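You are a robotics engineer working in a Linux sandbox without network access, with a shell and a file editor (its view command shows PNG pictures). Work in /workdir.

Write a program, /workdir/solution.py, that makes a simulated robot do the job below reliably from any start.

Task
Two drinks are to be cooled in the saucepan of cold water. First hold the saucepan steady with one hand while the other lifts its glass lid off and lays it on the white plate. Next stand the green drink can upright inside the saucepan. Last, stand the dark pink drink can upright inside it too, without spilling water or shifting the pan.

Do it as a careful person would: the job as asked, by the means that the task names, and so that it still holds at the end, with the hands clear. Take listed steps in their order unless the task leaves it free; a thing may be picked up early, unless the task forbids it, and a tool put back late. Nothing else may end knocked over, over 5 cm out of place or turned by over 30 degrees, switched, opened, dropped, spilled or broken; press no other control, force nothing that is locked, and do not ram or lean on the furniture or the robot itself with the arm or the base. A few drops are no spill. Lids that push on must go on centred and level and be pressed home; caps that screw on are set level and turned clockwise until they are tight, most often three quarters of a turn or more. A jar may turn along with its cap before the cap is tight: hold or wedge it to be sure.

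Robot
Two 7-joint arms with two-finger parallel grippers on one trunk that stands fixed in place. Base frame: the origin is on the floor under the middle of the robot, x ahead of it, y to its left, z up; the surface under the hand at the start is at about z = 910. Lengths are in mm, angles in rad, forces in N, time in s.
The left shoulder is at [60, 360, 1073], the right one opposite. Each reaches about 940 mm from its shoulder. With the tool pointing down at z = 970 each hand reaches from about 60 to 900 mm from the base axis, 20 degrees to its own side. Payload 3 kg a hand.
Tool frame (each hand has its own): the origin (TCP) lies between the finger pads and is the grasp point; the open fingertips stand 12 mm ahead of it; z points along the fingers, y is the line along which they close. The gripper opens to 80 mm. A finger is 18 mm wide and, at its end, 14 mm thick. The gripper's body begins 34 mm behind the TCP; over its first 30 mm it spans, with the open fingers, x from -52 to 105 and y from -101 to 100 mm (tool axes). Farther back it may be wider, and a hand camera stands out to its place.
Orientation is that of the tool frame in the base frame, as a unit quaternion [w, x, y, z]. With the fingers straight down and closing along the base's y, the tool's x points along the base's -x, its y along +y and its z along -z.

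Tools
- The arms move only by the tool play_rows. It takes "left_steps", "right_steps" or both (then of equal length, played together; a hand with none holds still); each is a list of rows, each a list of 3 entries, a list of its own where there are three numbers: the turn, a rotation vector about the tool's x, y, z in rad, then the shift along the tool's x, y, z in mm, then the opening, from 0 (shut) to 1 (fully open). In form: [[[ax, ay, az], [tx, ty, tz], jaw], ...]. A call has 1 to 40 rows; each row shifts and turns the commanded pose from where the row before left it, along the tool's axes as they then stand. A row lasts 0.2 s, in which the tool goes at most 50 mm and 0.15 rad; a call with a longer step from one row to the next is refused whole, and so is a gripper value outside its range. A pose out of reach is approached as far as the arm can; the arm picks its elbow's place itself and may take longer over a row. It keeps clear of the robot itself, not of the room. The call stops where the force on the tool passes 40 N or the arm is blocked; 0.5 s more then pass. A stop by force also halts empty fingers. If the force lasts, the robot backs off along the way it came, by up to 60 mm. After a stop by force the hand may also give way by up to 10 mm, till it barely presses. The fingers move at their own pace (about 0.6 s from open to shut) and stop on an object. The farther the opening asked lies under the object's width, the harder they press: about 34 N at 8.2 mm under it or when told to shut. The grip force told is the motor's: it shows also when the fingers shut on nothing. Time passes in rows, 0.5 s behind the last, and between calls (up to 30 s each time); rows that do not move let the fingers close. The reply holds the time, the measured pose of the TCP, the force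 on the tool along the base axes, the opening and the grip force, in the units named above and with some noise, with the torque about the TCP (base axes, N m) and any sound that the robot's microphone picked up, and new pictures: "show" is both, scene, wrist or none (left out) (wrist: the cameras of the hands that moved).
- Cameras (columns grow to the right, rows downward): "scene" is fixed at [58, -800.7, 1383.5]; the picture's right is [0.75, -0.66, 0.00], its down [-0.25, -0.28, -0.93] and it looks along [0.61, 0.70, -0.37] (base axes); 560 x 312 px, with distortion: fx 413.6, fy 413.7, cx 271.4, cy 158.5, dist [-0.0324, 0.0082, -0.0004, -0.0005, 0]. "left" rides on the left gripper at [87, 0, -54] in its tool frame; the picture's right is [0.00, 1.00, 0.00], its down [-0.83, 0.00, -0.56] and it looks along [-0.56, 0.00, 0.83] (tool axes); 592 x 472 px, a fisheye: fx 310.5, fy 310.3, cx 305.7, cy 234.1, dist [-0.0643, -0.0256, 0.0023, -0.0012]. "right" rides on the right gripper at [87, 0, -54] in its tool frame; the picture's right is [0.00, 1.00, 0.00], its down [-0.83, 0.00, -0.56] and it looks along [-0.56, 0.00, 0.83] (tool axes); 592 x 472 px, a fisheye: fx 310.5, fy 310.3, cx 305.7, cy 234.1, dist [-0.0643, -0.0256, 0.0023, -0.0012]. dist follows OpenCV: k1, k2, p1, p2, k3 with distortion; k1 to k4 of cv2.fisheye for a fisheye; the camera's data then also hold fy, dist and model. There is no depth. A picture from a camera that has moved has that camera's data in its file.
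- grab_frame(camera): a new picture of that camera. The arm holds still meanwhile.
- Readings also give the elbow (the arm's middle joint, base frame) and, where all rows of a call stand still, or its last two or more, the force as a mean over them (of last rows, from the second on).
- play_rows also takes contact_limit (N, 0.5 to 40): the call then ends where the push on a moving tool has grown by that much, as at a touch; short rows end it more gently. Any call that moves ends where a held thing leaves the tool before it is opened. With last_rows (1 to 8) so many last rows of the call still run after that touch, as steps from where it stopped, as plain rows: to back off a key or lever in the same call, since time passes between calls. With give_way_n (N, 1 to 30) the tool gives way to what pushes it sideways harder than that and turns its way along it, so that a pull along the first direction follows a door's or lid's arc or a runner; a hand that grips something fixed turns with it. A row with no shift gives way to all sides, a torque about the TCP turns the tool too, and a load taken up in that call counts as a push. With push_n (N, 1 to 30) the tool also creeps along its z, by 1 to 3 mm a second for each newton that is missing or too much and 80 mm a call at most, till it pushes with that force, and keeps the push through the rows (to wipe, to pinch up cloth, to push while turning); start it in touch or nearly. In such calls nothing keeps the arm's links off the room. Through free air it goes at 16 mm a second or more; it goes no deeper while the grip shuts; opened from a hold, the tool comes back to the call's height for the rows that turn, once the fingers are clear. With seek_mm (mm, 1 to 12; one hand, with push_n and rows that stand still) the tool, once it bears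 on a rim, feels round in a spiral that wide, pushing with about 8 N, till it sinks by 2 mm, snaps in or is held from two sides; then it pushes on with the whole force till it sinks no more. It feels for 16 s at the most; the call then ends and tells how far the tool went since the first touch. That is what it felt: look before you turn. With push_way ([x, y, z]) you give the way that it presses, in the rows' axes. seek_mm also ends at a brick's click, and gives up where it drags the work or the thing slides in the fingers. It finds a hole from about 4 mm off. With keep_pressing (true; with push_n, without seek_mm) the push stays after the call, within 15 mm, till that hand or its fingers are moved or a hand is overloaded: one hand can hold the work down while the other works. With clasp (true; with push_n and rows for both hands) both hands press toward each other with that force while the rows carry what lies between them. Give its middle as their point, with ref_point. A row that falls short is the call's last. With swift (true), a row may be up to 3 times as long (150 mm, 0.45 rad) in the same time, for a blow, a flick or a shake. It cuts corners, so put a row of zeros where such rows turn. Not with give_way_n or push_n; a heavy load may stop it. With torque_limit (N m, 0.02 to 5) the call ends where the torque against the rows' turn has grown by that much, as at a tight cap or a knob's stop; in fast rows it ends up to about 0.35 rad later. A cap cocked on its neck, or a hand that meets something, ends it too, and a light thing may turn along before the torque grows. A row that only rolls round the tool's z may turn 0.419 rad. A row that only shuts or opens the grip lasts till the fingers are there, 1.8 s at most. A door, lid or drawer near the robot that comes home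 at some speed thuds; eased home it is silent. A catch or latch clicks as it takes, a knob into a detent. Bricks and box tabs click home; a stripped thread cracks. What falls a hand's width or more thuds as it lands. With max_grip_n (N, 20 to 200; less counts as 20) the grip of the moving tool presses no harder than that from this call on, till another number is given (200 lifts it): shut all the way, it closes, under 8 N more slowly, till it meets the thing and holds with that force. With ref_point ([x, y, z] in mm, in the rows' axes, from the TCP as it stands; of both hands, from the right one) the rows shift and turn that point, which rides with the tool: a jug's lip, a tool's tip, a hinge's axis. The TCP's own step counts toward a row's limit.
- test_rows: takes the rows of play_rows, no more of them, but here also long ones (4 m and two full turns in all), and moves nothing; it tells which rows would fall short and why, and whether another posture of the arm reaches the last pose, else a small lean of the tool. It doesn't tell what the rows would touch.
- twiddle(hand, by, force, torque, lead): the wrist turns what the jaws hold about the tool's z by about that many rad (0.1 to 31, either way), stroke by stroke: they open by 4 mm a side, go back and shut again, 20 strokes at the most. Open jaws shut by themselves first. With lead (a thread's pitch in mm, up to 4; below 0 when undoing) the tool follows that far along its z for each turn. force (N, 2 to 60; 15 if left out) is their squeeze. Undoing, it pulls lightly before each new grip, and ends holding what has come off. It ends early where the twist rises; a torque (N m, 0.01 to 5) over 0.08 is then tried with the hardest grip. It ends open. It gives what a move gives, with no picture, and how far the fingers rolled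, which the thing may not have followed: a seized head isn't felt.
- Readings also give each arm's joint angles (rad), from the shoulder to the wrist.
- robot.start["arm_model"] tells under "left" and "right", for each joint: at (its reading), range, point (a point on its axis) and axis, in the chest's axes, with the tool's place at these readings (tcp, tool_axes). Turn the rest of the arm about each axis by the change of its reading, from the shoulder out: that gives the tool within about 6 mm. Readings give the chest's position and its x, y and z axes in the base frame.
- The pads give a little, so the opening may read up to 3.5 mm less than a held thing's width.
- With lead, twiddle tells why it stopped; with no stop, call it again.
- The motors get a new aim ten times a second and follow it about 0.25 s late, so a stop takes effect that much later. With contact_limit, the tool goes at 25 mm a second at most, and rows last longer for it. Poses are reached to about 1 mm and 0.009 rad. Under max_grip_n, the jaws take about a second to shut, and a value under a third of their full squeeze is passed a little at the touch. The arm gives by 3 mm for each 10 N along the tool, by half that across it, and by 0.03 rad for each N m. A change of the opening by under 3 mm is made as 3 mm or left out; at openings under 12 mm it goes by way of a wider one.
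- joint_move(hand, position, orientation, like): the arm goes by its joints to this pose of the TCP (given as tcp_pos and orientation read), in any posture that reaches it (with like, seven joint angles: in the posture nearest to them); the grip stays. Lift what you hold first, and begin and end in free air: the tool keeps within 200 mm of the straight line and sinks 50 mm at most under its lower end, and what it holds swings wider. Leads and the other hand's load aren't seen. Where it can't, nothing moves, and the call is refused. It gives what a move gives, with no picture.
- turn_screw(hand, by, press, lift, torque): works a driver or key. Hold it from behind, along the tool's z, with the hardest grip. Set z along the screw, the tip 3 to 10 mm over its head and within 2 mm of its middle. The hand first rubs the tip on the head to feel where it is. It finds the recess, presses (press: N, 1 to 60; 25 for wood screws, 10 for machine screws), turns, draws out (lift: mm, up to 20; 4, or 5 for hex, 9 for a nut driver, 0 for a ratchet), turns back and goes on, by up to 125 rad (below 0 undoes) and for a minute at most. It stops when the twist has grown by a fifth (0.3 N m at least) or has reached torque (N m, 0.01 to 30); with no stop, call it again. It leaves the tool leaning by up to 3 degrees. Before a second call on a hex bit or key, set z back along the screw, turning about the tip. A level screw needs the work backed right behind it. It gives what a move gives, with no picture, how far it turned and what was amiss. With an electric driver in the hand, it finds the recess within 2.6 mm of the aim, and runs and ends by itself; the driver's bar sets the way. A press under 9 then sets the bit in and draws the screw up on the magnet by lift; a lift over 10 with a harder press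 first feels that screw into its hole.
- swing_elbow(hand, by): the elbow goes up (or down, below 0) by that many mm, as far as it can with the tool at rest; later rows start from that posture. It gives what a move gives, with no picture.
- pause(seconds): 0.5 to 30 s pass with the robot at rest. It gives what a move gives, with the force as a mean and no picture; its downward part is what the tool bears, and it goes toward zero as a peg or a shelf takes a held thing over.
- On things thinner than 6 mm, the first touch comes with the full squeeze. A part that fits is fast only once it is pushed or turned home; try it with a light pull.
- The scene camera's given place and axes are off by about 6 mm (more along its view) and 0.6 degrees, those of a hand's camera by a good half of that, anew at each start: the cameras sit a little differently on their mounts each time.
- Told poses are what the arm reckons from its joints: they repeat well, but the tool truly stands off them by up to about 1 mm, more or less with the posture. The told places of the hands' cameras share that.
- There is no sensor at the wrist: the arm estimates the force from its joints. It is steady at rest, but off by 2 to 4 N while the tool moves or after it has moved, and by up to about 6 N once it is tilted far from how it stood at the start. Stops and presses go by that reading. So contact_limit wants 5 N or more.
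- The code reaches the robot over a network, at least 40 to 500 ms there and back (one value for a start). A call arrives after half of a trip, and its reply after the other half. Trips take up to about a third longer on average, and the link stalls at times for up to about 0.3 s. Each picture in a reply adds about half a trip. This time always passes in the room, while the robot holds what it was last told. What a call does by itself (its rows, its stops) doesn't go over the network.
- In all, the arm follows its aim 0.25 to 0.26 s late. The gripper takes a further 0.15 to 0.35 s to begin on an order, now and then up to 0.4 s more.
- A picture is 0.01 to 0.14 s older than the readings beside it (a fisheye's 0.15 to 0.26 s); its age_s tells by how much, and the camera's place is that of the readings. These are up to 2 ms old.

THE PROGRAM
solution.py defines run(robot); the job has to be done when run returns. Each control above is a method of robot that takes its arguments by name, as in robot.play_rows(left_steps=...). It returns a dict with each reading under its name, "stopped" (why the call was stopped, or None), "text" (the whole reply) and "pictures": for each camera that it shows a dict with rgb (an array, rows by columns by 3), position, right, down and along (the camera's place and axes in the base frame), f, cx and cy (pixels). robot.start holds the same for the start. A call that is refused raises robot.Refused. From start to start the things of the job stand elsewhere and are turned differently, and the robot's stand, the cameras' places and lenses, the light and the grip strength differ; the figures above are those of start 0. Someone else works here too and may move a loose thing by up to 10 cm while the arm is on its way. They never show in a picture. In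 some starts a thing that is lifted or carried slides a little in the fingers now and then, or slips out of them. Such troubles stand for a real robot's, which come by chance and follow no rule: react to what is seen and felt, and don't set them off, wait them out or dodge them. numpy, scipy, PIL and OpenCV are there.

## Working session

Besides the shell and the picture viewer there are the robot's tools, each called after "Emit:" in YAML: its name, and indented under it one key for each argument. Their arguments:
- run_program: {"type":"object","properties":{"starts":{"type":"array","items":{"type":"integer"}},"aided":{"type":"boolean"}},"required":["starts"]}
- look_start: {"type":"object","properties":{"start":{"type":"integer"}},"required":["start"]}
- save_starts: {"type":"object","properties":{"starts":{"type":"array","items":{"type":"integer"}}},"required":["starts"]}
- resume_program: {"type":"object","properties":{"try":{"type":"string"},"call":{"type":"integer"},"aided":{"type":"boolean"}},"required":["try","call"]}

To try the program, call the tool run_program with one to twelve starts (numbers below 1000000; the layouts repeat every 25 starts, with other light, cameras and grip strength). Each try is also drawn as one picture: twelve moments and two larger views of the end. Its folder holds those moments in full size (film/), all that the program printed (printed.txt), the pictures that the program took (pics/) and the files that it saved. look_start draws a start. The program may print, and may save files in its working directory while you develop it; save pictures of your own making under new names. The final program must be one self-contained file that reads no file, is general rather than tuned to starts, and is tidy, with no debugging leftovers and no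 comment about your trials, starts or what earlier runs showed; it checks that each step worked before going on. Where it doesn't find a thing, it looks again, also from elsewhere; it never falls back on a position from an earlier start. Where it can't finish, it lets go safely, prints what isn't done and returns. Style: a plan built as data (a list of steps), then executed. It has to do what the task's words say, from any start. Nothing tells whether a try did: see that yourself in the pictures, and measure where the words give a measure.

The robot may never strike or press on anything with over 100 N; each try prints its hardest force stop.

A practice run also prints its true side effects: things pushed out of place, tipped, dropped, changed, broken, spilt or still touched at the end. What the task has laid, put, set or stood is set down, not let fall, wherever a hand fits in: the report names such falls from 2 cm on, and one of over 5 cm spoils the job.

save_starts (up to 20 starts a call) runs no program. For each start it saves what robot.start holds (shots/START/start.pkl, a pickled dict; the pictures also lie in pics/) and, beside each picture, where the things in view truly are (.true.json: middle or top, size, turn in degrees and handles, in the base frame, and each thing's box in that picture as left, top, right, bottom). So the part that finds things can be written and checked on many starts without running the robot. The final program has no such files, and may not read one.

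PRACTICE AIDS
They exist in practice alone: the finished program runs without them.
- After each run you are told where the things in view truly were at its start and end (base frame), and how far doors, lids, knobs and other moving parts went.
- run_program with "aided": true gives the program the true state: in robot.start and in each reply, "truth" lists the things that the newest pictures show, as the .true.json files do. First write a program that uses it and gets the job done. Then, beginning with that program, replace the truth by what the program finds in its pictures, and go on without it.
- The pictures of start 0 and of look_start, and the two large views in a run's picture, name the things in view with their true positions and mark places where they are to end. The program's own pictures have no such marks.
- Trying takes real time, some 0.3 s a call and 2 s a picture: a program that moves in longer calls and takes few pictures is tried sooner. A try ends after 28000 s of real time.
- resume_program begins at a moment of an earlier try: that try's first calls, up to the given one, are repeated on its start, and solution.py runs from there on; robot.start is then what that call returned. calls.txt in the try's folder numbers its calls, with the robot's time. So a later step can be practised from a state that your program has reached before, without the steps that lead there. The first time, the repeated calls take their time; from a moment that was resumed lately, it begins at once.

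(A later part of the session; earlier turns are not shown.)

```bash
cd /workdir && cat src/d_plan.py
```

```text
# ---------------------------------------------------------------- planning

TAKE = ("hover", "near", "grasp")
CARRY = ("raised", "aloft", "via", "above")
LEAVE = ("down", "off", "away")
MIN_GAP, MIN_ARM_GAP = 5.0, 16.0
LID_GRIP = 46.0  # the TCP's height over the foot of the held lid


@dataclass
class Motion:
    """One way for a hand to take a thing and, for a transfer, to put it elsewhere."""
    side: str
    name: str
    cost: float
    poses: dict  # name of a waypoint: (position, axes)
    entry: np.ndarray  # the posture at the "hover" waypoint
    track: np.ndarray  # postures along the whole motion, the one at the grasp first
    origin: Thing  # where it expects the thing
    choice: int = 0  # which of the thing's places it goes to
    place: np.ndarray = None  # where the thing's foot ends

    def through(self, *keys):
        return [self.poses[key] for key in keys if key in self.poses]

    def shift(self, keys, by):
        for key in set(keys) & set(self.poses):
            self.poses[key] = (self.poses[key][0] + by, self.poses[key][1])


def shortfall(gap, wanted):
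    return np.maximum(0, 1 - gap / wanted)


def headroom(world, balls):
    """How far an arm keeps over anything that may stand on the counter."""
    return (box_gap(-60 - world.depth(balls), balls[..., 2] - FREE_Z) - Arm.RADII).min(-1)


def in_free_air(world, balls):
    return (headroom(world, balls) > 0) & (world.arm_gap(balls) > 12)


def approach(arm, postures, grasp):
    """The waypoints close before a grasp pose and, in free air, above it."""
    position, axes = grasp
    near, far = position - 70 * axes[..., 2], position - 110 * axes[..., 2]
    hang = position[:, 2] - (arm.balls(postures)[..., 2] - Arm.RADII)[:, Arm.BALLS[:, 0] >= 5].min(1)
    return (near, axes), (at_height(far, np.maximum(FREE_Z + 25 + hang, FREE_Z + 100)), axes)


def select(poses, keep):
    return {name: (position[keep], axes[keep]) for name, (position, axes) in poses.items()}


def reachable(arm, poses, limit, rng):
    """Indices of samples that the arm can grasp and that lie within its length, and its postures there."""
    keep = np.flatnonzero(np.all([arm.may_reach(pose) for pose in poses.values()], 0))[:limit]
    postures, reached = arm.postures_at(select(poses, keep)["grasp"], rng)
    return keep[reached], postures[reached]


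def rate_motions(world, arm, name, poses, postures, costs, ends):
    """Follow sampled waypoints from their grasps and return the sound motions, best first."""
    inward, fine = arm.follow(postures, [poses[key] for key in TAKE[::-1]], 3)
    outward, reached = arm.follow(postures, [poses[key] for key in ("grasp",) + CARRY + LEAVE if key in poses])
    keep = np.flatnonzero(fine & reached)
    track = np.concatenate([inward, outward], 1)[keep]
    balls = arm.balls(track)
    gap = world.arm_gap(balls, but=name).min(1)
    coming = balls[:, :inward.shape[1]]
    palm_gap = (world.thing_gap([name], coming) - Arm.RADII)[..., Arm.BODY].min((1, 2))
    sound = (gap > MIN_GAP) & (palm_gap > (0 if name in CANS else MIN_GAP)) & in_free_air(world, coming[:, -1])
    costs = costs[keep] + arm.strain(track) + 3 * shortfall(gap, 25)
    motions = [Motion(arm.side, name, costs[i], select(poses, keep[i]), inward[keep[i], -1], track[i],
                      replace(world.things[name]), *ends[keep[i]]) for i in np.flatnonzero(sound)]
    return sorted(motions, key=lambda motion: motion.cost)


def carried_path(poses):
    """Closely spaced TCP positions (..., m, 3) along the carrying legs of a transfer."""
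    corners = [poses[key][0] for key in CARRY]
    return np.concatenate([np.linspace(a, b, 12, axis=-2) for a, b in zip(corners, corners[1:])], -2)


def grip_offsets(name, lean, azimuth):
    """From a thing's foot to the TCP. A can is held as deep as keeps the palm off its rim."""
    if name == "lid":
        return np.tile(LID_GRIP * UP, (len(lean), 1))
    short = 4 * np.sin(lean)
    depth = np.minimum(28, (30 - (CAN_RADIUS - 4.5 - short) * np.sin(lean)) / np.cos(lean))
    return (CAN_HEIGHT - depth)[:, None] * UP - short[:, None] * heading(azimuth)


def plan_transfers(world, arm, name, rng, count=40000):
    """Ways for one hand to carry the lid or a can, upright, to where it belongs."""
    choices = rng.integers(len(world.places_for(name)), size=count)
    foot, places = world.things[name].foot, world.places_for(name)[choices]
    lean = np.maximum(0, rng.uniform(-0.15, 1.15, count))
    flipped = rng.random(count) < 0.25
    azimuths = [bearing(point - arm.shoulder) + rng.normal(0, 1, count) * rng.choice([0.15, 0.8], count)
                for point in (foot, places)]
    first, last = (tool_axes(azimuth, lean, np.pi * flipped) for azimuth in azimuths)
    start, end = foot + grip_offsets(name, lean, azimuths[0]), places + grip_offsets(name, lean, azimuths[1])
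    grip = (start - foot)[:, 2]

    clear = COUNTER_Z + PAN_HEIGHT + 15 + LOADS[name][2] + grip
    extra = rng.choice([0, 0, 45, 90, 150], count)
    detour = rng.choice([0, 0, 1], count) * rng.uniform(-220, 220, count)
    inboard = rng.choice([0, 110], count) * np.sin(lean)
    aloft = at_height(start - inboard[:, None] * heading(azimuths[0]), clear + extra)
    above = at_height(end, clear + extra * rng.integers(2, size=count))
    via = at_height((aloft + above) / 2, clear + extra) + detour[:, None] * heading(bearing(end - start) + np.pi / 2)
    poses = {"grasp": (start, first), "raised": (start + 28 * UP, first), "aloft": (aloft, first),
             "via": (via, between((aloft, first), (above, last), 0.5)[1]), "above": (above, last),
             "down": (end, last), "off": (end - 25 * last[..., 2] + 30 * UP, last)}
    costs = 1.2 * lean ** 2 + 0.5 * flipped + extra / 200 + np.abs(detour) / 400

    keep, postures = reachable(arm, poses, 1500, rng)
    feet = carried_path(select(poses, keep)) - grip[keep, None, None] * UP
    costs[keep] += 8 * shortfall(world.load_gap(name, feet, berth=15), 14).mean(1)
    passes = world.load_gap(name, feet).min(1) > MIN_GAP
    keep, postures = keep[passes], postures[passes]
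    if not len(keep):
        return []
    poses = select(poses, keep)
    poses["near"], poses["hover"] = approach(arm, postures, poses["grasp"])
    poses["away"] = (at_height((end - 80 * last[..., 2])[keep], poses["hover"][0][:, 2]), last[keep])
    return rate_motions(world, arm, name, poses, postures, costs[keep], list(zip(choices[keep], places[keep])))


def plan_holds(world, arm, rng, count=20000):
    """Ways for one hand to grip the pan's handle, from above or slanted round it."""
    pan = world.things["pan"]
    reach = rng.uniform(135, 225, count)
    lean = rng.uniform(-1.0, 1.0, count)
    slant = rng.choice([0, 1, 1], count) * rng.uniform(-1.1, 1.1, count)
    flipped = rng.random(count) < 0.5
    position = pan.foot + reach[:, None] * heading(pan.yaw) + handle_height(reach)[:, None] * UP
    axes = turned(heading(pan.yaw), slant) @ tool_axes(np.full(count, pan.yaw + np.pi), lean, np.pi * flipped)
    costs = 0.5 * lean ** 2 + 2.0 * np.abs(slant) + np.abs(reach - 190) / 100
    keep, postures = reachable(arm, {"grasp": (position, axes)}, 3000, rng)
    if not len(keep):
        return []
    poses = {"grasp": (position[keep], axes[keep])}
    poses["near"], poses["hover"] = approach(arm, postures, poses["grasp"])
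    return rate_motions(world, arm, "pan", poses, postures, costs[keep], [()] * len(keep))


def best_pair(arm, transfers, held, hold_costs, bound=np.inf):
    """The cheapest (cost, index of a hold, transfer of the lid) that keep apart, if under a bound."""
    best = None
    for transfer in transfers:
        alive = np.flatnonzero(hold_costs + transfer.cost < bound)
        gap = np.full(len(alive), np.inf)
        path = np.vstack([carried_path(transfer.poses)[::2],
                          np.linspace(transfer.poses["above"][0], transfer.poses["down"][0], 6)])
        obstacles = [(balls, Arm.RADII) for balls in arm.balls(transfer.track)]
        for balls, radii in obstacles + [balls_of("lid", foot) for foot in path - LID_GRIP * UP]:
            gap = np.minimum(gap, ball_gap(held[alive], Arm.RADII, balls, radii))
            costs = hold_costs[alive] + transfer.cost + 4 * shortfall(gap, 50)
            keep = (gap > MIN_ARM_GAP) & (costs < bound)
            alive, gap, costs = alive[keep], gap[keep], costs[keep]
            if not len(alive):
                break
        else:
            bound = costs.min()
            best = (bound, alive[costs.argmin()], transfer)
    return best


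def plan_lid_move(world, arms, rng):
    """The best hold on the handle, and the transfer of the lid that goes with it."""
    best, bound = None, np.inf
    for side in SIDES:
        holder = arms[OTHER[side]]
        transfers = plan_transfers(world, arms[side], "lid", rng)
        holds = plan_holds(world, holder, rng) if transfers else []
        if holds:
            held = holder.balls(np.array([hold.track[0] for hold in holds]))
            pair = best_pair(arms[side], transfers, held, np.array([hold.cost for hold in holds]), bound)
            if pair:
                bound, best = pair[0], (holds[pair[1]], pair[2])
    if best is None:
        raise Trouble("the hands cannot reach the handle, the lid and the plate together")
    return best


def plan_can_move(world, arms, name, rng):
    """The best transfer of a can into the pan that leaves a good place for the other can."""
    def by_either_hand(scene, can):
        return sorted((motion for arm in arms.values() for motion in plan_transfers(scene, arm, can, rng)),
                      key=lambda motion: motion.cost)

    def cost_of_both(motion):
        sequels = by_either_hand(world.supposing(name, Thing(motion.place)), MATE[name])
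        return motion.cost + (sequels[0].cost if sequels else 20)

    by_place = {}
    for motion in by_either_hand(world, name):
        by_place.setdefault(motion.choice, motion)
    choices = list(by_place.values())[:5]
    if not choices:
        raise Trouble(f"neither hand can bring the {name} to the pan")
    return min(choices, key=cost_of_both) if len(choices) > 1 else choices[0]


def plan_route(world, arm, start, goal, other_balls, rng):
    """Postures that lead an arm through free air to a goal."""
    def gaps(postures):
        balls = arm.balls(postures)
        return np.minimum.reduce([headroom(world, balls) + 15, world.arm_gap(balls),
                                  ball_gap(balls, Arm.RADII, other_balls, Arm.RADII) - 10])

    wanted = min(25, gaps(np.array([start, goal])).min() - 3)

    def clear(route):
        return all(gaps(np.linspace(a, b, 3 + int(np.abs(b - a).max() / 0.05))).min() > wanted
                   for a, b in zip(route, route[1:]))

    if clear([start, goal]):
        return [start, goal]
    for spread in np.linspace(0.1, 0.9, 1500):
        shares = np.sort(rng.random(rng.integers(1, 3)))[:, None]
        stops = start + shares * (goal - start) + rng.normal(0, spread, (len(shares), 7))
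        stops = np.clip(stops, arm.low + 0.15, arm.high - 0.15)
        if gaps(stops).min() > wanted and clear([start, *stops, goal]):
            return [start, *stops, goal]
    raise Trouble(f"the {arm.side} arm has no free way")


def plan_retreat(world, arm, posture, other_balls, rng, count=300):
    """Two poses that take an empty hand back and up into free air with the most room round it."""
    position, axes = arm.pose(posture)
    back = rng.uniform(0, 100, (count, 1)) * axes[:, 2]
    first = position - back + rng.uniform(0, 60, (count, 1)) * UP
    second = at_height(first - back / 2 + rng.normal(0, 25, (count, 3)), FREE_Z + rng.uniform(90, 200, count))
    poses = [(np.broadcast_to(point, (count, 3)), np.tile(axes, (count, 1, 1))) for point in (position, first, second)]
    track, reached = arm.follow(np.tile(posture, (count, 1)), poses, 6)
    balls = arm.balls(track)
    gaps = np.minimum(world.arm_gap(balls), ball_gap(balls, Arm.RADII, other_balls, Arm.RADII) - MIN_GAP)
    pinch = np.maximum(0, np.minimum(gaps[:, 0], 20) - gaps.min(1))
    best = (pinch + shortfall(gaps, 25).mean(1) + 8 * ~reached + 3 * ~in_free_air(world, balls[:, -1])).argmin()
    return (first[best], axes), (second[best], axes)


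def plan_lookout(world, arm, posture, point, other_balls, rng, count=1000):
    """A posture in free air, well clear of some balls, from which the camera sees a point."""
    spot = point + rng.uniform(0, 600, count)[:, None] * heading(rng.uniform(-np.pi, np.pi, count))
    spot = at_height(spot, COUNTER_Z + rng.uniform(340, 470, count))
    away = level_distance(spot, point)
    azimuth = bearing(point - spot + 120 * heading(bearing(spot - arm.shoulder)))
    lean = np.clip(np.arctan2(away, 400) - 0.4 + rng.normal(0, 0.1, count), 0, 0.7)
    postures, keep = arm.postures_at((spot, tool_axes(azimuth, lean)), rng)
    balls = arm.balls(postures)
    keep &= in_free_air(world, balls) & (world.arm_gap(balls) > 60) & (spot[:, 0] > arm.shoulder[0] + 200)
    costs = np.abs(away - 90) / 150 + 0.3 * np.abs(postures - posture).max(1) + np.abs(postures[:, 2])
    costs += arm.strain(postures[:, None])
    for index in np.flatnonzero(keep)[np.argsort(costs[keep])]:
        if ball_gap(balls[index], Arm.RADII, other_balls, np.resize(Arm.RADII, len(other_balls))) > 90:
            return postures[index]
    raise Trouble(f"the {arm.side} arm has nowhere to look from")
```

```bash
cd /workdir && cat src/e_vision.py
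```

```text
# ---------------------------------------------------------------- pictures

def blurred(image, sigma):
    return cv2.GaussianBlur(image, (0, 0), sigma)


def edge_field(rgb):
    """Edges as vectors at twice their normal's angle, whose length nears 1 with their contrast."""
    image = blurred(np.sqrt(np.float32(rgb) + 6), 0.9)
    across, down = (cv2.Sobel(image, cv2.CV_32F, dx, 1 - dx, scale=1 / 8) for dx in (1, 0))
    field = np.stack([(across ** 2 - down ** 2).mean(-1), 2 * (across * down).mean(-1)], -1)
    contrast = np.sqrt((across ** 2 + down ** 2).mean(-1, keepdims=True)) + 1e-6
    return field / (contrast * (contrast + 0.35))


def tint_maps(rgb):
    """For each telling colour, how much each pixel speaks for (1) or against (-1) it."""
    image = blurred(np.float32(rgb), 1.0) + 6
    red, green, blue = np.moveaxis(np.log(image), -1, 0)
    light = green - np.median(green[green > np.log(14)])

    def all_over(*margins):
        return np.clip(np.minimum.reduce(margins) / 0.12, 0, 1)

    lime = all_over(green - red - 0.05, green - blue - 0.1)
    berry = all_over(red - green - 0.2, blue - green + 0.08)
    return {"green": lime - berry, "pink": berry - lime,
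            "floor": all_over(red - green - 0.25, green - blue - 0.05),
            "white": np.clip(2 * light - 0.5, -1, 1), "black": np.clip(-2 * light - 0.5, -1, 1)}


class View:
    """A hand camera's picture, ready to be compared with outlines."""

    FIELD = 1.05  # the lens sees this far off its axis

    def __init__(self, picture, tool):
        self.camera, self.tool = picture, tool
        self.eye = np.array(picture["position"], float)
        self.axes = np.array([picture[key] for key in ("right", "down", "along")], float).T
        self.field, self.spread_fields = edge_field(picture["rgb"]), {}
        self.tints = tint_maps(picture["rgb"])
        self.free = np.zeros(self.field.shape[:2], np.float32)  # 1 where the robot hides nothing
        self.free[3:-45, 3:-3] = 1

    def pixel_size(self, point):
        return np.linalg.norm(self.eye - point) / self.camera["f"]

    def edges(self, grain):
        """The edges, spread over so many pixels, less the texture round them."""
        sigma = np.ceil(2 * grain) / 2
        if sigma not in self.spread_fields:
            spread = blurred(self.field, sigma) - 0.5 * blurred(self.field, 2 + 2.5 * sigma)
            self.spread_fields[sigma] = spread * np.float32(np.hypot(1, sigma / 2.5))
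        return self.spread_fields[sigma]

    def project(self, points):
        """Pixel coordinates; points outside the lens's field land far outside the picture."""
        x, y, z = np.moveaxis(np.float32((points - self.eye) @ self.axes), -1, 0)
        f, fy, cx, cy, terms = (np.float32(self.camera[key]) for key in ("f", "fy", "cx", "cy", "dist"))
        off_axis = np.hypot(x, y) + 1e-6
        angle = np.arctan2(off_axis, z)
        radius = np.where(angle < self.FIELD, angle + angle ** 3 * np.polyval(terms[::-1], angle ** 2), 3)
        return np.float32(np.stack([f * radius * x / off_axis + cx, fy * radius * y / off_axis + cy], -1))

    def hide(self, polygon):
        cv2.fillPoly(self.free, [np.int32(self.project(polygon))], 0)

    def hide_gripper(self, width):
        finger = np.array([(68, -30), (68, -22), (56, -5), (56, 11), (31, 11), (31, -28)], float)
        half = np.vstack([(0, -70), (130, -70), (130, -30), finger - [(JAW_SPAN - width) / 2, 0]])
        corners = np.insert(np.vstack([half, half[::-1] * [-1, 1]]), 0, 9, axis=1)
        position, axes = self.tool
        self.hide(position + np.linspace(corners[:-1], corners[1:], 8, axis=1).reshape(-1, 3) @ axes.T)

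    def hide_balls(self, centres, radii):
        for centre, radius in zip(centres, radii):
            ray = centre - self.eye
            if ray @ self.axes[:, 2] > radius:
                first = unit(np.cross(ray, self.axes[:, 0]))
                plane = [first, unit(np.cross(ray, first)), ray]
                self.hide(centre + radius * heading(np.arange(12) * np.pi / 6) @ plane)

    def read(self, image, pixels):
        return cv2.remap(image, pixels, None, cv2.INTER_LINEAR)

    def match(self, points, tangents, grain):
        """How well edges run through points (n, m, 3) along tangents, and whether each is in view."""
        pixels = self.project(points)
        u, v = np.moveaxis(unit(self.project(points + tangents) - pixels), -1, 0)
        field, seen = self.read(self.edges(grain), pixels), self.read(self.free, pixels)
        return seen * (field[..., 0] * (v * v - u * u) - field[..., 1] * 2 * u * v), seen

    def tint(self, name, points):
        """The mean of a tint over points (n, m, 3); hidden ones count as nought."""
        return self.read(self.tints[name] * self.free, self.project(points)).mean(1)


# Edges of a fully open finger, in tool axes.
FINGER_EDGES = np.array([((9, 48.6, 8), (9, 48.6, -6)), ((9, 54, 8), (9, 54, -6)), ((9, 53, 8.5), (9, 39, 8.5)),
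                         ((9, 55.4, -7), (9, 66.2, -22.5)), ((9, 66.2, -23), (9, 66.2, -31)),
                         ((9, 48, -6.5), (-9, 48, -6.2))])


def camera_offset(view):
    """How far a hand's camera sits from its told place, in tool axes, to judge by the open fingers."""
    edges = np.vstack([FINGER_EDGES, FINGER_EDGES * [1, -1, 1]])
    points = np.linspace(edges[:, 0], edges[:, 1], 6).reshape(-1, 3)
    tangents = np.tile(unit(edges[:, 1] - edges[:, 0]), (6, 1))
    position, axes = view.tool
    best = np.zeros(3)
    for step, count in ((0.8, 15), (0.15, 5)):
        offsets = best + step * lattice(*[range(-count, count + 1)] * 3)
        match, _ = view.match(position + (points - offsets[:, None]) @ axes.T, tangents @ axes.T, 0.5)
        best = offsets[match.sum(1).argmax()]
    return best


# ---------------------------------------------------------------- finding things
# A shape judges states, rows of (x, y, z, yaw), in a view. For each it returns the evidence
# that it stands there, and the share of it that the view would show. FREE marks
# the parts of a state that a fit may change.

STATE_SCALE = np.array([1, 1, 1, 180])  # mm for each unit of a state
DOUBT = 0.3  # the share of a shape that every score counts as not matched


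@dataclass
class Round:
    """The shape of a thing that is round about an axis. All pairs are (radius, height)."""
    FREE = (1, 1, 0, 0)
    sure: float  # the score from which it counts as found
    rings: tuple  # circles that show all round
    arcs: tuple = ()  # circles that show on the side that faces the camera
    wall: tuple = ()  # points of the contour of its wall
    skin: tuple = ()  # circles on which its tint shows
    tint: str = ""

    @staticmethod
    def circles(states, eye, pairs, shares, facing):
        """Points, tangents and weights at shares of half of each circle, or of its facing side."""
        feet = states[:, None, :3]
        radius, height = np.repeat(pairs, len(shares), 0).T
        extent = np.arccos(radius / np.maximum(radius, level_distance(feet, eye))) if facing else np.pi
        outward = heading(bearing(eye - feet) + extent * np.tile(shares, len(pairs)))
        return feet + radius[:, None] * outward + height[:, None] * UP, np.cross(UP, outward), np.minimum(1, extent)

    def judge(self, view, states, grain):
        evidence, shown, count = 0, 0, 0
        for pairs, shares in ((self.rings, np.linspace(-1, 1, 21)[1:]), (self.arcs, np.linspace(-0.8, 0.8, 7)),
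                              (self.wall, (-1, 1))):
            if pairs:
                points, tangents, weights = self.circles(states, view.eye, pairs, shares, pairs is not self.rings)
                match, seen = view.match(points, UP if pairs is self.wall else tangents, grain)
                evidence, shown = evidence + (weights * match).sum(1), shown + (weights * seen).sum(1)
                count += seen.shape[1]
        evidence, shown = evidence / count, shown / count
        if self.skin:
            points = self.circles(states, view.eye, self.skin, np.linspace(-0.85, 0.85, 7), bool(self.wall))[0]
            evidence += 0.15 * shown * np.tanh(5 * view.tint(self.tint, points))
        if self.skin and self.wall:
            halo = self.circles(states, view.eye, np.add(self.skin, (4, 0)), (-1, 1), True)[0]
            evidence -= 0.25 * np.maximum(0, view.tint(self.tint, halo))
        return evidence, shown


class Handle:
    """The shape of the pan's handle: a flat bar with round sides."""
    FREE = (0, 0, 0, 1)
    sure = 0.19

    def judge(self, view, states, grain):
        reach = np.linspace(112, HANDLE_END - 12, 20)[:, None]
        along, across = heading(states[:, None, 3]), heading(states[:, None, 3] + np.pi / 2)
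        spine = states[:, None, :3] + reach * along + handle_height(reach) * UP
        normal = np.cross(along, view.eye - spine)
        wide, thick = 7 + reach / 55, 5.0
        section = unit(np.stack([wide[:, 0] * (normal * across).sum(-1), thick * normal[..., 2]], -1))
        contour = wide * section[..., :1] * across + thick * section[..., 1:] * UP
        match, seen = view.match(np.hstack([spine + contour, spine - contour]), along, grain)
        return match.mean(1), seen.mean(1)


class Counter:
    """The shape of the counter: a state is a point of its front edge and the way to the wall."""
    FREE = (1, 1, 0, 1)
    LINES = ((0, 0, 1.0), (WALL_DEPTH, 0, 0.4), (580, 242, 0.3), (580, 268, 0.3))  # depth, height, weight
    sure = 0.24

    def judge(self, view, states, grain):
        inward, along = heading(states[:, None, 3]), heading(states[:, None, 3] + np.pi / 2)
        abreast = ((view.eye - states[:, None, :3]) * along).sum(-1, keepdims=True)
        edge = states[:, None, :3] + (abreast + np.linspace(-400, 400, 30)[:, None]) * along
        evidence = 0.3 * (view.tint("floor", edge - 25 * inward) - 2 * view.tint("floor", edge + 25 * inward))
        shown = 0
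        for depth, height, weight in self.LINES:
            match, seen = view.match(edge + depth * inward + height * UP, along, 3 if depth else grain)
            evidence, shown = evidence + weight * match.mean(1), shown + weight * seen.mean(1)
        return evidence, shown


def can_shape(name, lowest):
    """The shape of a can, without what lies under a height."""
    arcs = tuple(arc for arc in ((28, 116.5), (29, 19), (27.5, 7)) if arc[1] > lowest)
    wall = tuple((CAN_RADIUS, height) for height in np.linspace(lowest + 14, 116, 12))
    return Round(0.30, ((24.3, 134.5),), arcs, wall, wall[1:-1:2], name.split()[0])


SHAPES = {
    "plate": Round(0.34, ((99.5, 20.5),), skin=((85, 17), (50, 8)), tint="white"),
    "lid": Round(0.27, ((82, 14), (90, 10.5), (20.3, 56.5)), ((19, 48), (12, 32)), skin=((12, 57),), tint="black"),
    "pan": Round(0.18, ((88.5, 91.5), (83.5, 88)), ((85, 5),), tuple((87, height) for height in range(15, 85, 15))),
    **{name: can_shape(name, 0) for name in CANS}}
SHAPES_IN_PAN = {**SHAPES, **{name: can_shape(name, 70) for name in CANS}}


def overall(evidence, shown):
    """A score from several views: little that is shown makes for little certainty."""
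    return np.sum(evidence, 0) / (np.sum(shown, 0) + DOUBT)


def refine(view, shape, state):
    """The state nearby that fits one view best, its evidence, the share shown, and the trust in it."""
    pixel = view.pixel_size(state[:3] + 60 * UP)
    steps = max(pixel, 0.8) / STATE_SCALE
    for scale, count in ((1.2, 5), (0.35, 2)):
        spans = [range(-count * free, count * free + 1) for free in shape.FREE]
        states = state + scale * steps * lattice(*spans)
        evidence, shown = shape.judge(view, states, 0.55 / pixel)
        best = overall([evidence], [shown]).argmax()
        state = states[best]
    return state, evidence[best], shown[best], (max(evidence[best], 1e-3) / pixel) ** 3


def fit(views, shape, states):
    """The best of some states, refined; its score; and how many times over the views show it."""
    grains = [max(2.5, 2.2 / view.pixel_size(states[:, :3].mean(0) + 60 * UP)) for view in views]
    scores = np.concatenate([overall(*zip(*[shape.judge(view, part, grain) for view, grain in zip(views, grains)]))
                             for part in np.array_split(states, 1 + len(states) // 2000)])
    fits = []
    for _ in range(min(5, len(states))):
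        peak = states[scores.argmax()]
        scores[np.linalg.norm((states - peak) * STATE_SCALE, axis=1) < 12] = -1
        refined, evidence, shown, trust = zip(*[refine(view, shape, peak) for view in views])
        fits.append((np.average(refined, 0, trust), overall(evidence, shown), sum(shown)))
    return max(fits, key=lambda found: found[1])


def states_round(point, reach, step=5):
    """States on a level grid within some reach of a point."""
    span = np.arange(-reach, reach + 1, step)
    offsets = lattice(span, span, [0], [0])
    return np.append(point, 0) + offsets[np.linalg.norm(offsets, axis=1) <= reach]


def refit(views, shape, state, elsewhere):
    """Where views show a thing now: still in its state, or clearly elsewhere; None if neither."""
    stayed, staying, shown = fit(views, shape, state[None])
    moved, moving, _ = fit(views, shape, elsewhere)
    unseen = DOUBT / (shown + DOUBT)
    if moving > max(staying + unseen * shape.sure + 0.04, shape.sure):
        return moved
    if staying > shape.sure:
        return stayed
    return state if staying > 0.8 * shape.sure else None


def track(world, views, name):
    """Follow a thing that stands near where it was last seen; returns whether the views show it."""
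    thing = world.things[name]
    shape = (SHAPES_IN_PAN if world.in_pan(name) else SHAPES)[name]
    state = refit(views, shape, np.append(thing.foot, 0), states_round(thing.foot, 120))
    if state is not None:
        thing.foot = state[:3]
    return state is not None


def track_handle(world, views):
    """Follow the way that the pan's handle points; returns whether the views show it."""
    pan = world.things["pan"]
    all_round = lattice(*pan.foot[:, None], np.arange(-np.pi, np.pi, 0.015))
    state = refit(views, Handle(), np.append(pan.foot, pan.yaw), all_round)
    if state is not None:
        pan.yaw = state[3]
    return state is not None


def seek(world, views, name):
    """Search for a thing wherever it might stand; returns whether it was found."""
    everywhere = lattice(np.arange(160, 1100, 7), np.arange(-850, 850, 7), [COUNTER_Z], [0])
    options = [(SHAPES[name], everywhere + [0, 0, LID_SEAT * (name == "lid"), 0])]
    if name == "lid" and name in world.things:
        on_plate = states_round(world.things["plate"].foot + LID_ON_PLATE * UP, 45)
        options += [(SHAPES[name], everywhere), (SHAPES[name], on_plate)]
    elif name in CANS and name in world.things:
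        options += [(SHAPES_IN_PAN[name], states_round(world.things["pan"].foot + PAN_FLOOR * UP, 55))]
    state, score, _ = max((fit(views, *option) for option in options), key=lambda found: found[1])
    if score > SHAPES[name].sure:
        world.things.setdefault(name, Thing(state[:3])).foot = state[:3]
    return score > SHAPES[name].sure


def find_counter(world, views):
    """Find the front edge of the counter that the things stand on; returns whether it was found."""
    edges, yaws = lattice(np.arange(0, 800, 6), np.arange(-1.6, 1.6, 0.015)).T
    depths = heading(yaws) @ np.transpose([thing.foot for thing in world.things.values()]) - edges[:, None]
    states = np.column_stack([edges[:, None] * heading(yaws) + COUNTER_Z * UP, yaws])
    state, score, _ = fit(views, Counter(), states[(depths.min(1) > 25) & (depths.max(1) < WALL_DEPTH - 15)])
    if score > Counter.sure:
        world.inward, world.edge = heading(state[3]), state[:3] @ heading(state[3])
    return score > Counter.sure


def unrolled(view, name, foot):
    """The level streaks on a can's label or the lid's knob: two rows to a mm, from the foot up."""
    radius, top = (KNOB_RADIUS - 3, KNOB_TOP) if name == "lid" else (CAN_RADIUS, CAN_HEIGHT)
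    outward = heading(bearing(view.eye - foot) + np.linspace(-0.9, 0.9, 48))
    points = foot + np.arange(-10, top + 5, 0.5)[:, None, None] * UP + radius * outward
    patch = view.read(np.log(np.float32(view.camera["rgb"]) + 10), view.project(points))
    return np.tanh(30 * np.gradient(cv2.GaussianBlur(patch, (0, 0), sigmaX=2, sigmaY=1.5), axis=0))


def slide_between(before, after):
    """How far a held thing has slid down between two unrolled pictures; nought if they don't tell."""
    first = int(0.48 * len(before))
    likeness = cv2.matchTemplate(after, before[first:-14], cv2.TM_CCOEFF_NORMED)[:, 0]
    return (first - likeness.argmax()) / 2 if likeness.max() > 0.42 else 0
```

```bash
cd /workdir && cat src/f_hands.py src/g_job.py
```

```text
# ---------------------------------------------------------------- moving the hands

class Hands:
    """Turns poses into the robot's calls and keeps its newest readings."""

    ROW_TIME = 0.2

    def __init__(self, robot):
        self.robot = robot
        self.readings = robot.start
        self.opening = {side: JAW_SPAN for side in SIDES}

    def pose(self, side):
        w, x, y, z = self.readings[f"{side}_orientation"]
        return np.array(self.readings[f"{side}_tcp_pos"], float), Rotation.from_quat([x, y, z, w]).as_matrix()

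    def posture(self, side):
        return np.array(self.readings[f"{side}_joint angles"], float)

    def width(self, side):
        return self.readings[f"{side}_width"]

    def row(self, side, turn=(0, 0, 0), shift=(0, 0, 0)):
        return [list(map(float, turn)), list(map(float, shift)), self.opening[side] / JAW_SPAN]

    def pictures(self):
        """Pictures from both hands, taken at rest since they last moved."""
        if not self.readings.get("pictures"):
            self.readings = self.robot.play_rows(left_steps=[self.row("left")], right_steps=[self.row("right")],
                                                 show="wrist")
        return {side: self.readings["pictures"][side] for side in SIDES}

    def play(self, side, rows, **options):
        """Play rows, 40 to a call; returns why the robot stopped, or None."""
        for first in range(0, len(rows), 40):
            self.readings = self.robot.play_rows(**{f"{side}_steps": rows[first:first + 40]}, **options)
            if self.readings["stopped"]:
                return self.readings["stopped"].split(";")[0]
        return None

    def move(self, side, poses, speed, **options):
        """Go in straight, eased legs through poses; returns why the robot stopped, or None."""
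        rows, start = [], self.pose(side)
        for end in poses:
            turn = np.linalg.norm(turn_between(start[1], end[1]))
            count = 1 + int(max(np.linalg.norm(end[0] - start[0]) / (speed * self.ROW_TIME), turn / 0.09))
            shares = np.arange(1, count + 1) / count
            last = start
            for share in shares - 0.08 * np.sin(2 * np.pi * shares):
                now = between(start, end, share)
                rows.append(self.row(side, turn_between(last[1], now[1]) @ last[1], (now[0] - last[0]) @ last[1]))
                last = now
            start = end
        return self.play(side, rows, **options)

    def go(self, side, poses, speed=140.0, **options):
        """Move through poses and make sure that the last one was reached."""
        stopped = self.move(side, poses, speed, **options)
        if stopped or np.linalg.norm(self.pose(side)[0] - poses[-1][0]) > 6:
            raise Trouble(f"the {side} hand was held up: {stopped or 'it fell short'}")

    def grip(self, side, opening, **options):
        """Open or shut the fingers and return how far apart they end."""
        self.opening[side] = float(min(opening, JAW_SPAN))
        self.play(side, [self.row(side)] * 3, **options)
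        return self.width(side)

    def swing(self, side, pose, posture):
        """Go to a pose by the joints; returns False if the robot refuses that."""
        x, y, z, w = Rotation.from_matrix(pose[1]).as_quat().tolist()
        try:
            self.readings = self.robot.joint_move(hand=side, position=pose[0].tolist(),
                                                  orientation=[w, x, y, z], like=posture.tolist())
        except self.robot.Refused:
            return False
        if self.readings["stopped"]:
            raise Trouble(f"the {side} arm was stopped: {self.readings['stopped']}")
        return True

    def lower(self, side, pose):
        """Lower a load by feel till it stands, as it should at about the given pose."""
        def height():
            return self.pose(side)[0][2] - pose[0][2]

        if height() > 14:
            self.move(side, [lifted(pose, 14)], 25, contact_limit=7)
        for _ in range(4):
            before = height()
            stopped = self.move(side, [lifted(pose, -20)], 7, contact_limit=6)
            if height() < 5 or before - height() < 4:
                break
        if not stopped or height() > 35:
            raise Trouble("the load did not come to stand where it should")


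# ---------------------------------------------------------------- the job

# The openings between which the fingers have a good grip on a thing.
GRIP_WIDTHS = {"pan": (14, 29), "lid": (36, 43), **dict.fromkeys(CANS, (55, 61))}


class Job:
    """What the robot can do and check, and what it knows."""

    def __init__(self, robot):
        self.hands = Hands(robot)
        self.arms = {side: Arm(side, robot.start) for side in SIDES}
        self.world = World()
        self.rng = np.random.default_rng(0)
        self.held = {}  # side: name of the thing in that hand
        self.offsets = {side: camera_offset(View(picture, self.hands.pose(side)))
                        for side, picture in self.hands.pictures().items()}

    # Looking

    def view(self, side):
        view = View(self.hands.pictures()[side], self.hands.pose(side))
        view.eye += view.tool[1] @ self.offsets[side]
        view.hide_gripper(self.hands.width(side))
        view.hide_balls(self.balls(OTHER[side]), Arm.RADII)
        return view

    def views(self):
        return [self.view(side) for side in SIDES]

    def look(self, load_balls=((), ())):
        """Update the places of all things that no hand holds; returns the names of those in sight."""
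        world, views = self.world, self.views()
        for view in views:
            view.hide_balls(*load_balls)
        loose = world.others(*self.held.values())
        sighted = {name for name in loose if not (name == "pan" and world.covered()) and track(world, views, name)}
        if "pan" in loose:
            if world.covered():
                world.things["pan"].foot = at_height(world.things["lid"].foot, COUNTER_Z)
            if track_handle(world, views) and world.covered():
                sighted.add("pan")
        return sighted

    def find(self, *names):
        """Make sure where some things are, if need be by looking from other places."""
        sighted = self.look()
        for name in names:
            last = self.world.things[name].foot
            sides = sorted(SIDES, key=lambda side: level_distance(self.arms[side].shoulder, last))
            for side, spread in zip(sides * 2, (0, 0, 150, 150)):
                if name not in sighted:
                    self.watch(side, last + spread * heading(self.rng.uniform(-np.pi, np.pi)))
                    sighted |= self.look()
                if name not in sighted and seek(self.world, self.views(), name):
                    sighted |= self.look()
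            if name not in sighted:
                raise Trouble(f"the {name} is not to be found")

    def load_foot(self, motion):
        """Where the foot of a carried thing is, if it has not slid in the fingers."""
        (position, axes), (grasp, grasp_axes) = self.hands.pose(motion.side), motion.poses["grasp"]
        return position + axes @ grasp_axes.T @ (motion.origin.foot - grasp)

    def load_picture(self, motion):
        return unrolled(self.view(motion.side), motion.name, self.load_foot(motion))

    # Moving

    def balls(self, side):
        return self.arms[side].balls(self.hands.posture(side))

    def foresee(self, side, poses, name=None):
        """Make sure that an arm can pass through poses, touching nothing but the named thing."""
        arm = self.arms[side]
        legs = [(position[None], axes[None]) for position, axes in [self.hands.pose(side), *poses]]
        postures, reached = arm.follow(self.hands.posture(side)[None], legs, 6)
        balls = arm.balls(postures[0])
        gaps = np.minimum(self.world.arm_gap(balls, but=name),
                          ball_gap(balls, Arm.RADII, self.balls(OTHER[side]), Arm.RADII) - MIN_ARM_GAP / 2)
        if not reached[0] or gaps.min() < min(0, gaps[0] - 1):
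            raise Trouble(f"the way planned for the {side} arm is not free")

    def travel(self, side, goal):
        """Bring an arm through free air to a posture, in pieces that leave no doubt of the way."""
        arm, hands = self.arms[side], self.hands
        route = plan_route(self.world, arm, hands.posture(side), goal, self.balls(OTHER[side]), self.rng)
        for start, end in zip(route, route[1:]):
            for posture in np.linspace(start, end, 2 + int(np.abs(end - start)[:6].max() / 0.9))[1:]:
                if not hands.swing(side, arm.pose(posture), posture):
                    poses = [arm.pose(step) for step in np.linspace(hands.posture(side), posture, 5)[1:]]
                    self.foresee(side, poses)
                    hands.go(side, poses)

    def watch(self, side, point, other_track=()):
        """Put a hand where its camera sees a point, clear of the other arm and its coming track."""
        other = np.vstack([self.arms[OTHER[side]].balls(posture)
                           for posture in [self.hands.posture(OTHER[side]), *other_track]])
        self.travel(side, plan_lookout(self.world, self.arms[side], self.hands.posture(side), point, other, self.rng))

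    def draw_in(self, side):
        """Take a hand up and toward its shoulder, where there is room whatever stands ahead."""
        (position, axes), shoulder = self.hands.pose(side), self.arms[side].shoulder
        reach = max(350, level_distance(position, shoulder) - 110)
        spot = at_height(shoulder + reach * heading(bearing(position - shoulder)), COUNTER_Z + 400)
        self.hands.go(side, [(spot, turned(UP, self.rng.uniform(-0.3, 0.3)) @ axes)])

    # Handling

    def aim(self, motion, leeway):
        """Look again and shift a motion's grasp onto its thing, by no more than a leeway."""
        if motion.name not in self.look():
            raise Trouble(f"the {motion.name} is not where it was")
        thing, origin, grasp = self.world.things[motion.name], motion.origin, motion.poses["grasp"][0]
        shift = thing.foot + turned(UP, thing.yaw - origin.yaw) @ (grasp - origin.foot) - grasp
        if np.linalg.norm(shift) > leeway:
            raise Trouble(f"the {motion.name} has moved")
        motion.shift(TAKE + ("raised", "aloft"), shift)
        motion.origin = replace(thing)

    def aim_at_place(self, motion):
        """Shift a transfer's end to where its thing now belongs; returns by how much."""
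        places = self.world.places_for(motion.name)
        shift = places[motion.choice % len(places)] - motion.place
        motion.shift(("above",) + LEAVE, shift)
        motion.place = motion.place + shift
        return np.linalg.norm(shift)

    def take(self, motion):
        """Go to a thing, looking at it again at each stage, and grip it."""
        hands, side, name = self.hands, motion.side, motion.name
        self.travel(side, motion.entry)
        for waypoint, leeway, speed in (("near", 25, 140), ("grasp", 15, 50), ("grasp", 7, 25)):
            self.aim(motion, leeway)
            self.foresee(side, motion.through(waypoint, "grasp", *CARRY, *LEAVE), name)
            hands.go(side, motion.through(waypoint), speed)
        hands.grip(side, 0, max_grip_n=20 if name == "pan" else 45)
        self.held[side] = name
        self.check_grip(motion)

    def check_grip(self, motion):
        least, most = GRIP_WIDTHS[motion.name]
        if not least < self.hands.width(motion.side) < most:
            raise Trouble(f"the grip on the {motion.name} is not sound")

    def carry(self, motion):
        """Carry a gripped thing to its place and let go; on trouble, set it back where it stood."""
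        hands, side, name = self.hands, motion.side, motion.name
        gripped, passed, slide = self.load_picture(motion), [], 0
        try:
            self.aim_at_place(motion)
            feet = carried_path(motion.poses) + motion.origin.foot - motion.poses["grasp"][0]
            if self.world.load_gap(name, feet).min() < 0:
                raise Trouble(f"something stands in the way of the {name}")
            hands.go(side, motion.through("raised"), 25)
            slide = slide_between(gripped, self.load_picture(motion))
            self.check_grip(motion)
            if slide > 8:
                raise Trouble(f"the {name} has slid in the fingers")
            passed += motion.through("raised")
            hands.go(side, motion.through("aloft"), 90)
            self.check_grip(motion)
            passed += motion.through("aloft", "via")
            hands.go(side, motion.through("via", "above"), 130)
            passed += motion.through("above")
            slide = max(slide, slide_between(gripped, self.load_picture(motion)))
            self.line_up(motion, slide)
            passed += motion.through("above")
            hands.lower(side, lifted(motion.poses["down"], slide))
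        except Trouble:
            if hands.width(side) > 15:
                hands.move(side, passed[::-1], 90)
                hands.lower(side, lifted(motion.poses["grasp"], slide))
            raise
        self.world.things[name].foot = motion.place
        self.release(side, motion.through("off", "away"))

    def line_up(self, motion, slide):
        """Look at a carried thing's place once more, and bring the thing right over it."""
        side, name = motion.side, motion.name
        sighted = self.look(balls_of(name, self.load_foot(motion) - slide * UP))
        if name in CANS and "pan" not in sighted:
            raise Trouble("the pan is not where it was")
        hop = 35 * (self.aim_at_place(motion) > 10 and name in CANS)
        way = [lifted(self.hands.pose(side), hop), lifted(motion.poses["above"], hop), motion.poses["above"]]
        self.foresee(side, way + motion.through(*LEAVE), name)
        self.hands.go(side, way, 90)

    def release(self, side, way):
        self.hands.grip(side, JAW_SPAN)
        self.held.pop(side, None)
        self.hands.move(side, way, 70)

    def let_go(self):
        """Open both hands and bring them up into free air."""
        for side in sorted(SIDES, key=lambda side: -self.hands.pose(side)[0][2]):
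            way = ()
            if not in_free_air(self.world, self.balls(side)):
                way = plan_retreat(self.world, self.arms[side], self.hands.posture(side),
                                   self.balls(OTHER[side]), self.rng)
            self.release(side, way)

    # The steps and their checks

    def survey(self):
        """Look for what is still unknown, from where the hands are and from new places."""
        world, views = self.world, self.views()
        for side in SIDES:
            if world.edge is None:
                self.draw_in(side)
            else:
                abreast = self.arms[side].shoulder + self.rng.uniform(-350, 350) * np.cross(UP, world.inward)
                self.watch(side, abreast + (300 - world.depth(abreast)) * world.inward)
        views += self.views()
        for name in ("lid", "plate", *CANS):
            if name not in world.things and seek(world, views, name) and name == "lid":
                world.things["pan"] = Thing(at_height(world.things["lid"].foot, COUNTER_Z))
                track_handle(world, views)
        if len(world.things) > 2:
            find_counter(world, views)

    def knows_all(self):
        return len(self.world.things) == len(SHAPES) and self.world.edge is not None

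    def uncover(self):
        things = self.world.things
        self.find("pan", "plate")
        hold, transfer = plan_lid_move(self.world, self.arms, self.rng)
        self.watch(transfer.side, things["pan"].foot, hold.track)
        self.take(hold)
        self.take(transfer)
        self.check_grip(hold)
        self.carry(transfer)
        self.watch(transfer.side, things["plate"].foot, hold.track)
        self.release(hold.side, hold.through("near", "hover"))

    def lid_on_plate(self):
        self.find("lid")
        return self.world.apart("lid", "plate") < 25

    def cool(self, name):
        motion = plan_can_move(self.world, self.arms, name, self.rng)
        self.watch(OTHER[motion.side], self.world.things["pan"].foot, motion.track)
        self.take(motion)
        self.carry(motion)

    def stands_in_pan(self, name):
        """Whether a can stands upright in the pan and leaves room for the other one."""
        self.find(name, "pan")
        return self.world.in_pan(name) and (self.world.in_pan(MATE[name]) or self.world.apart(name, "pan") > 20)

    def clear_hands(self):
        for side, name in zip(SIDES, sorted(("plate", "pan"), key=lambda name: -self.world.things[name].foot[1])):
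            self.watch(side, self.world.things[name].foot)

    def hands_clear(self):
        return all(headroom(self.world, self.balls(side)) > 0 and self.hands.pose(side)[0][2] > FREE_Z + 150
                   for side in SIDES)


@dataclass
class Step:
    words: str
    act: Callable
    check: Callable
    things: tuple = ()


PLAN = [
    Step("find the pan, the plate and the cans", Job.survey, Job.knows_all),
    Step("hold the pan and lay its lid on the plate", Job.uncover, Job.lid_on_plate),
    Step("stand the green can in the pan", Job.cool, Job.stands_in_pan, ("green can",)),
    Step("stand the pink can in the pan", Job.cool, Job.stands_in_pan, ("pink can",)),
    Step("take the hands clear", Job.clear_hands, Job.hands_clear),
]
ATTEMPTS = 7


def perform(job, step):
    """Work at a step until its check holds; returns whether it does."""
    for attempt in range(ATTEMPTS + 1):
        try:
            if step.check(job, *step.things):
                return True
            if attempt < ATTEMPTS:
                step.act(job, *step.things)
        except Trouble as trouble:
            print(f"Trying to {step.words}: {trouble}.")
            if job.knows_all():
                job.let_go()
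    return False


def run(robot):
    """Execute the plan, then go through it once more to see that all of it still holds."""
    job = Job(robot)
    for _ in range(2):
        for index, step in enumerate(PLAN):
            if not perform(job, step):
                print("Not done: " + "; ".join(rest.words for rest in PLAN[index:]) + ".")
                return
    print("Done: the lid lies on the plate and both cans stand in the pan.")
```

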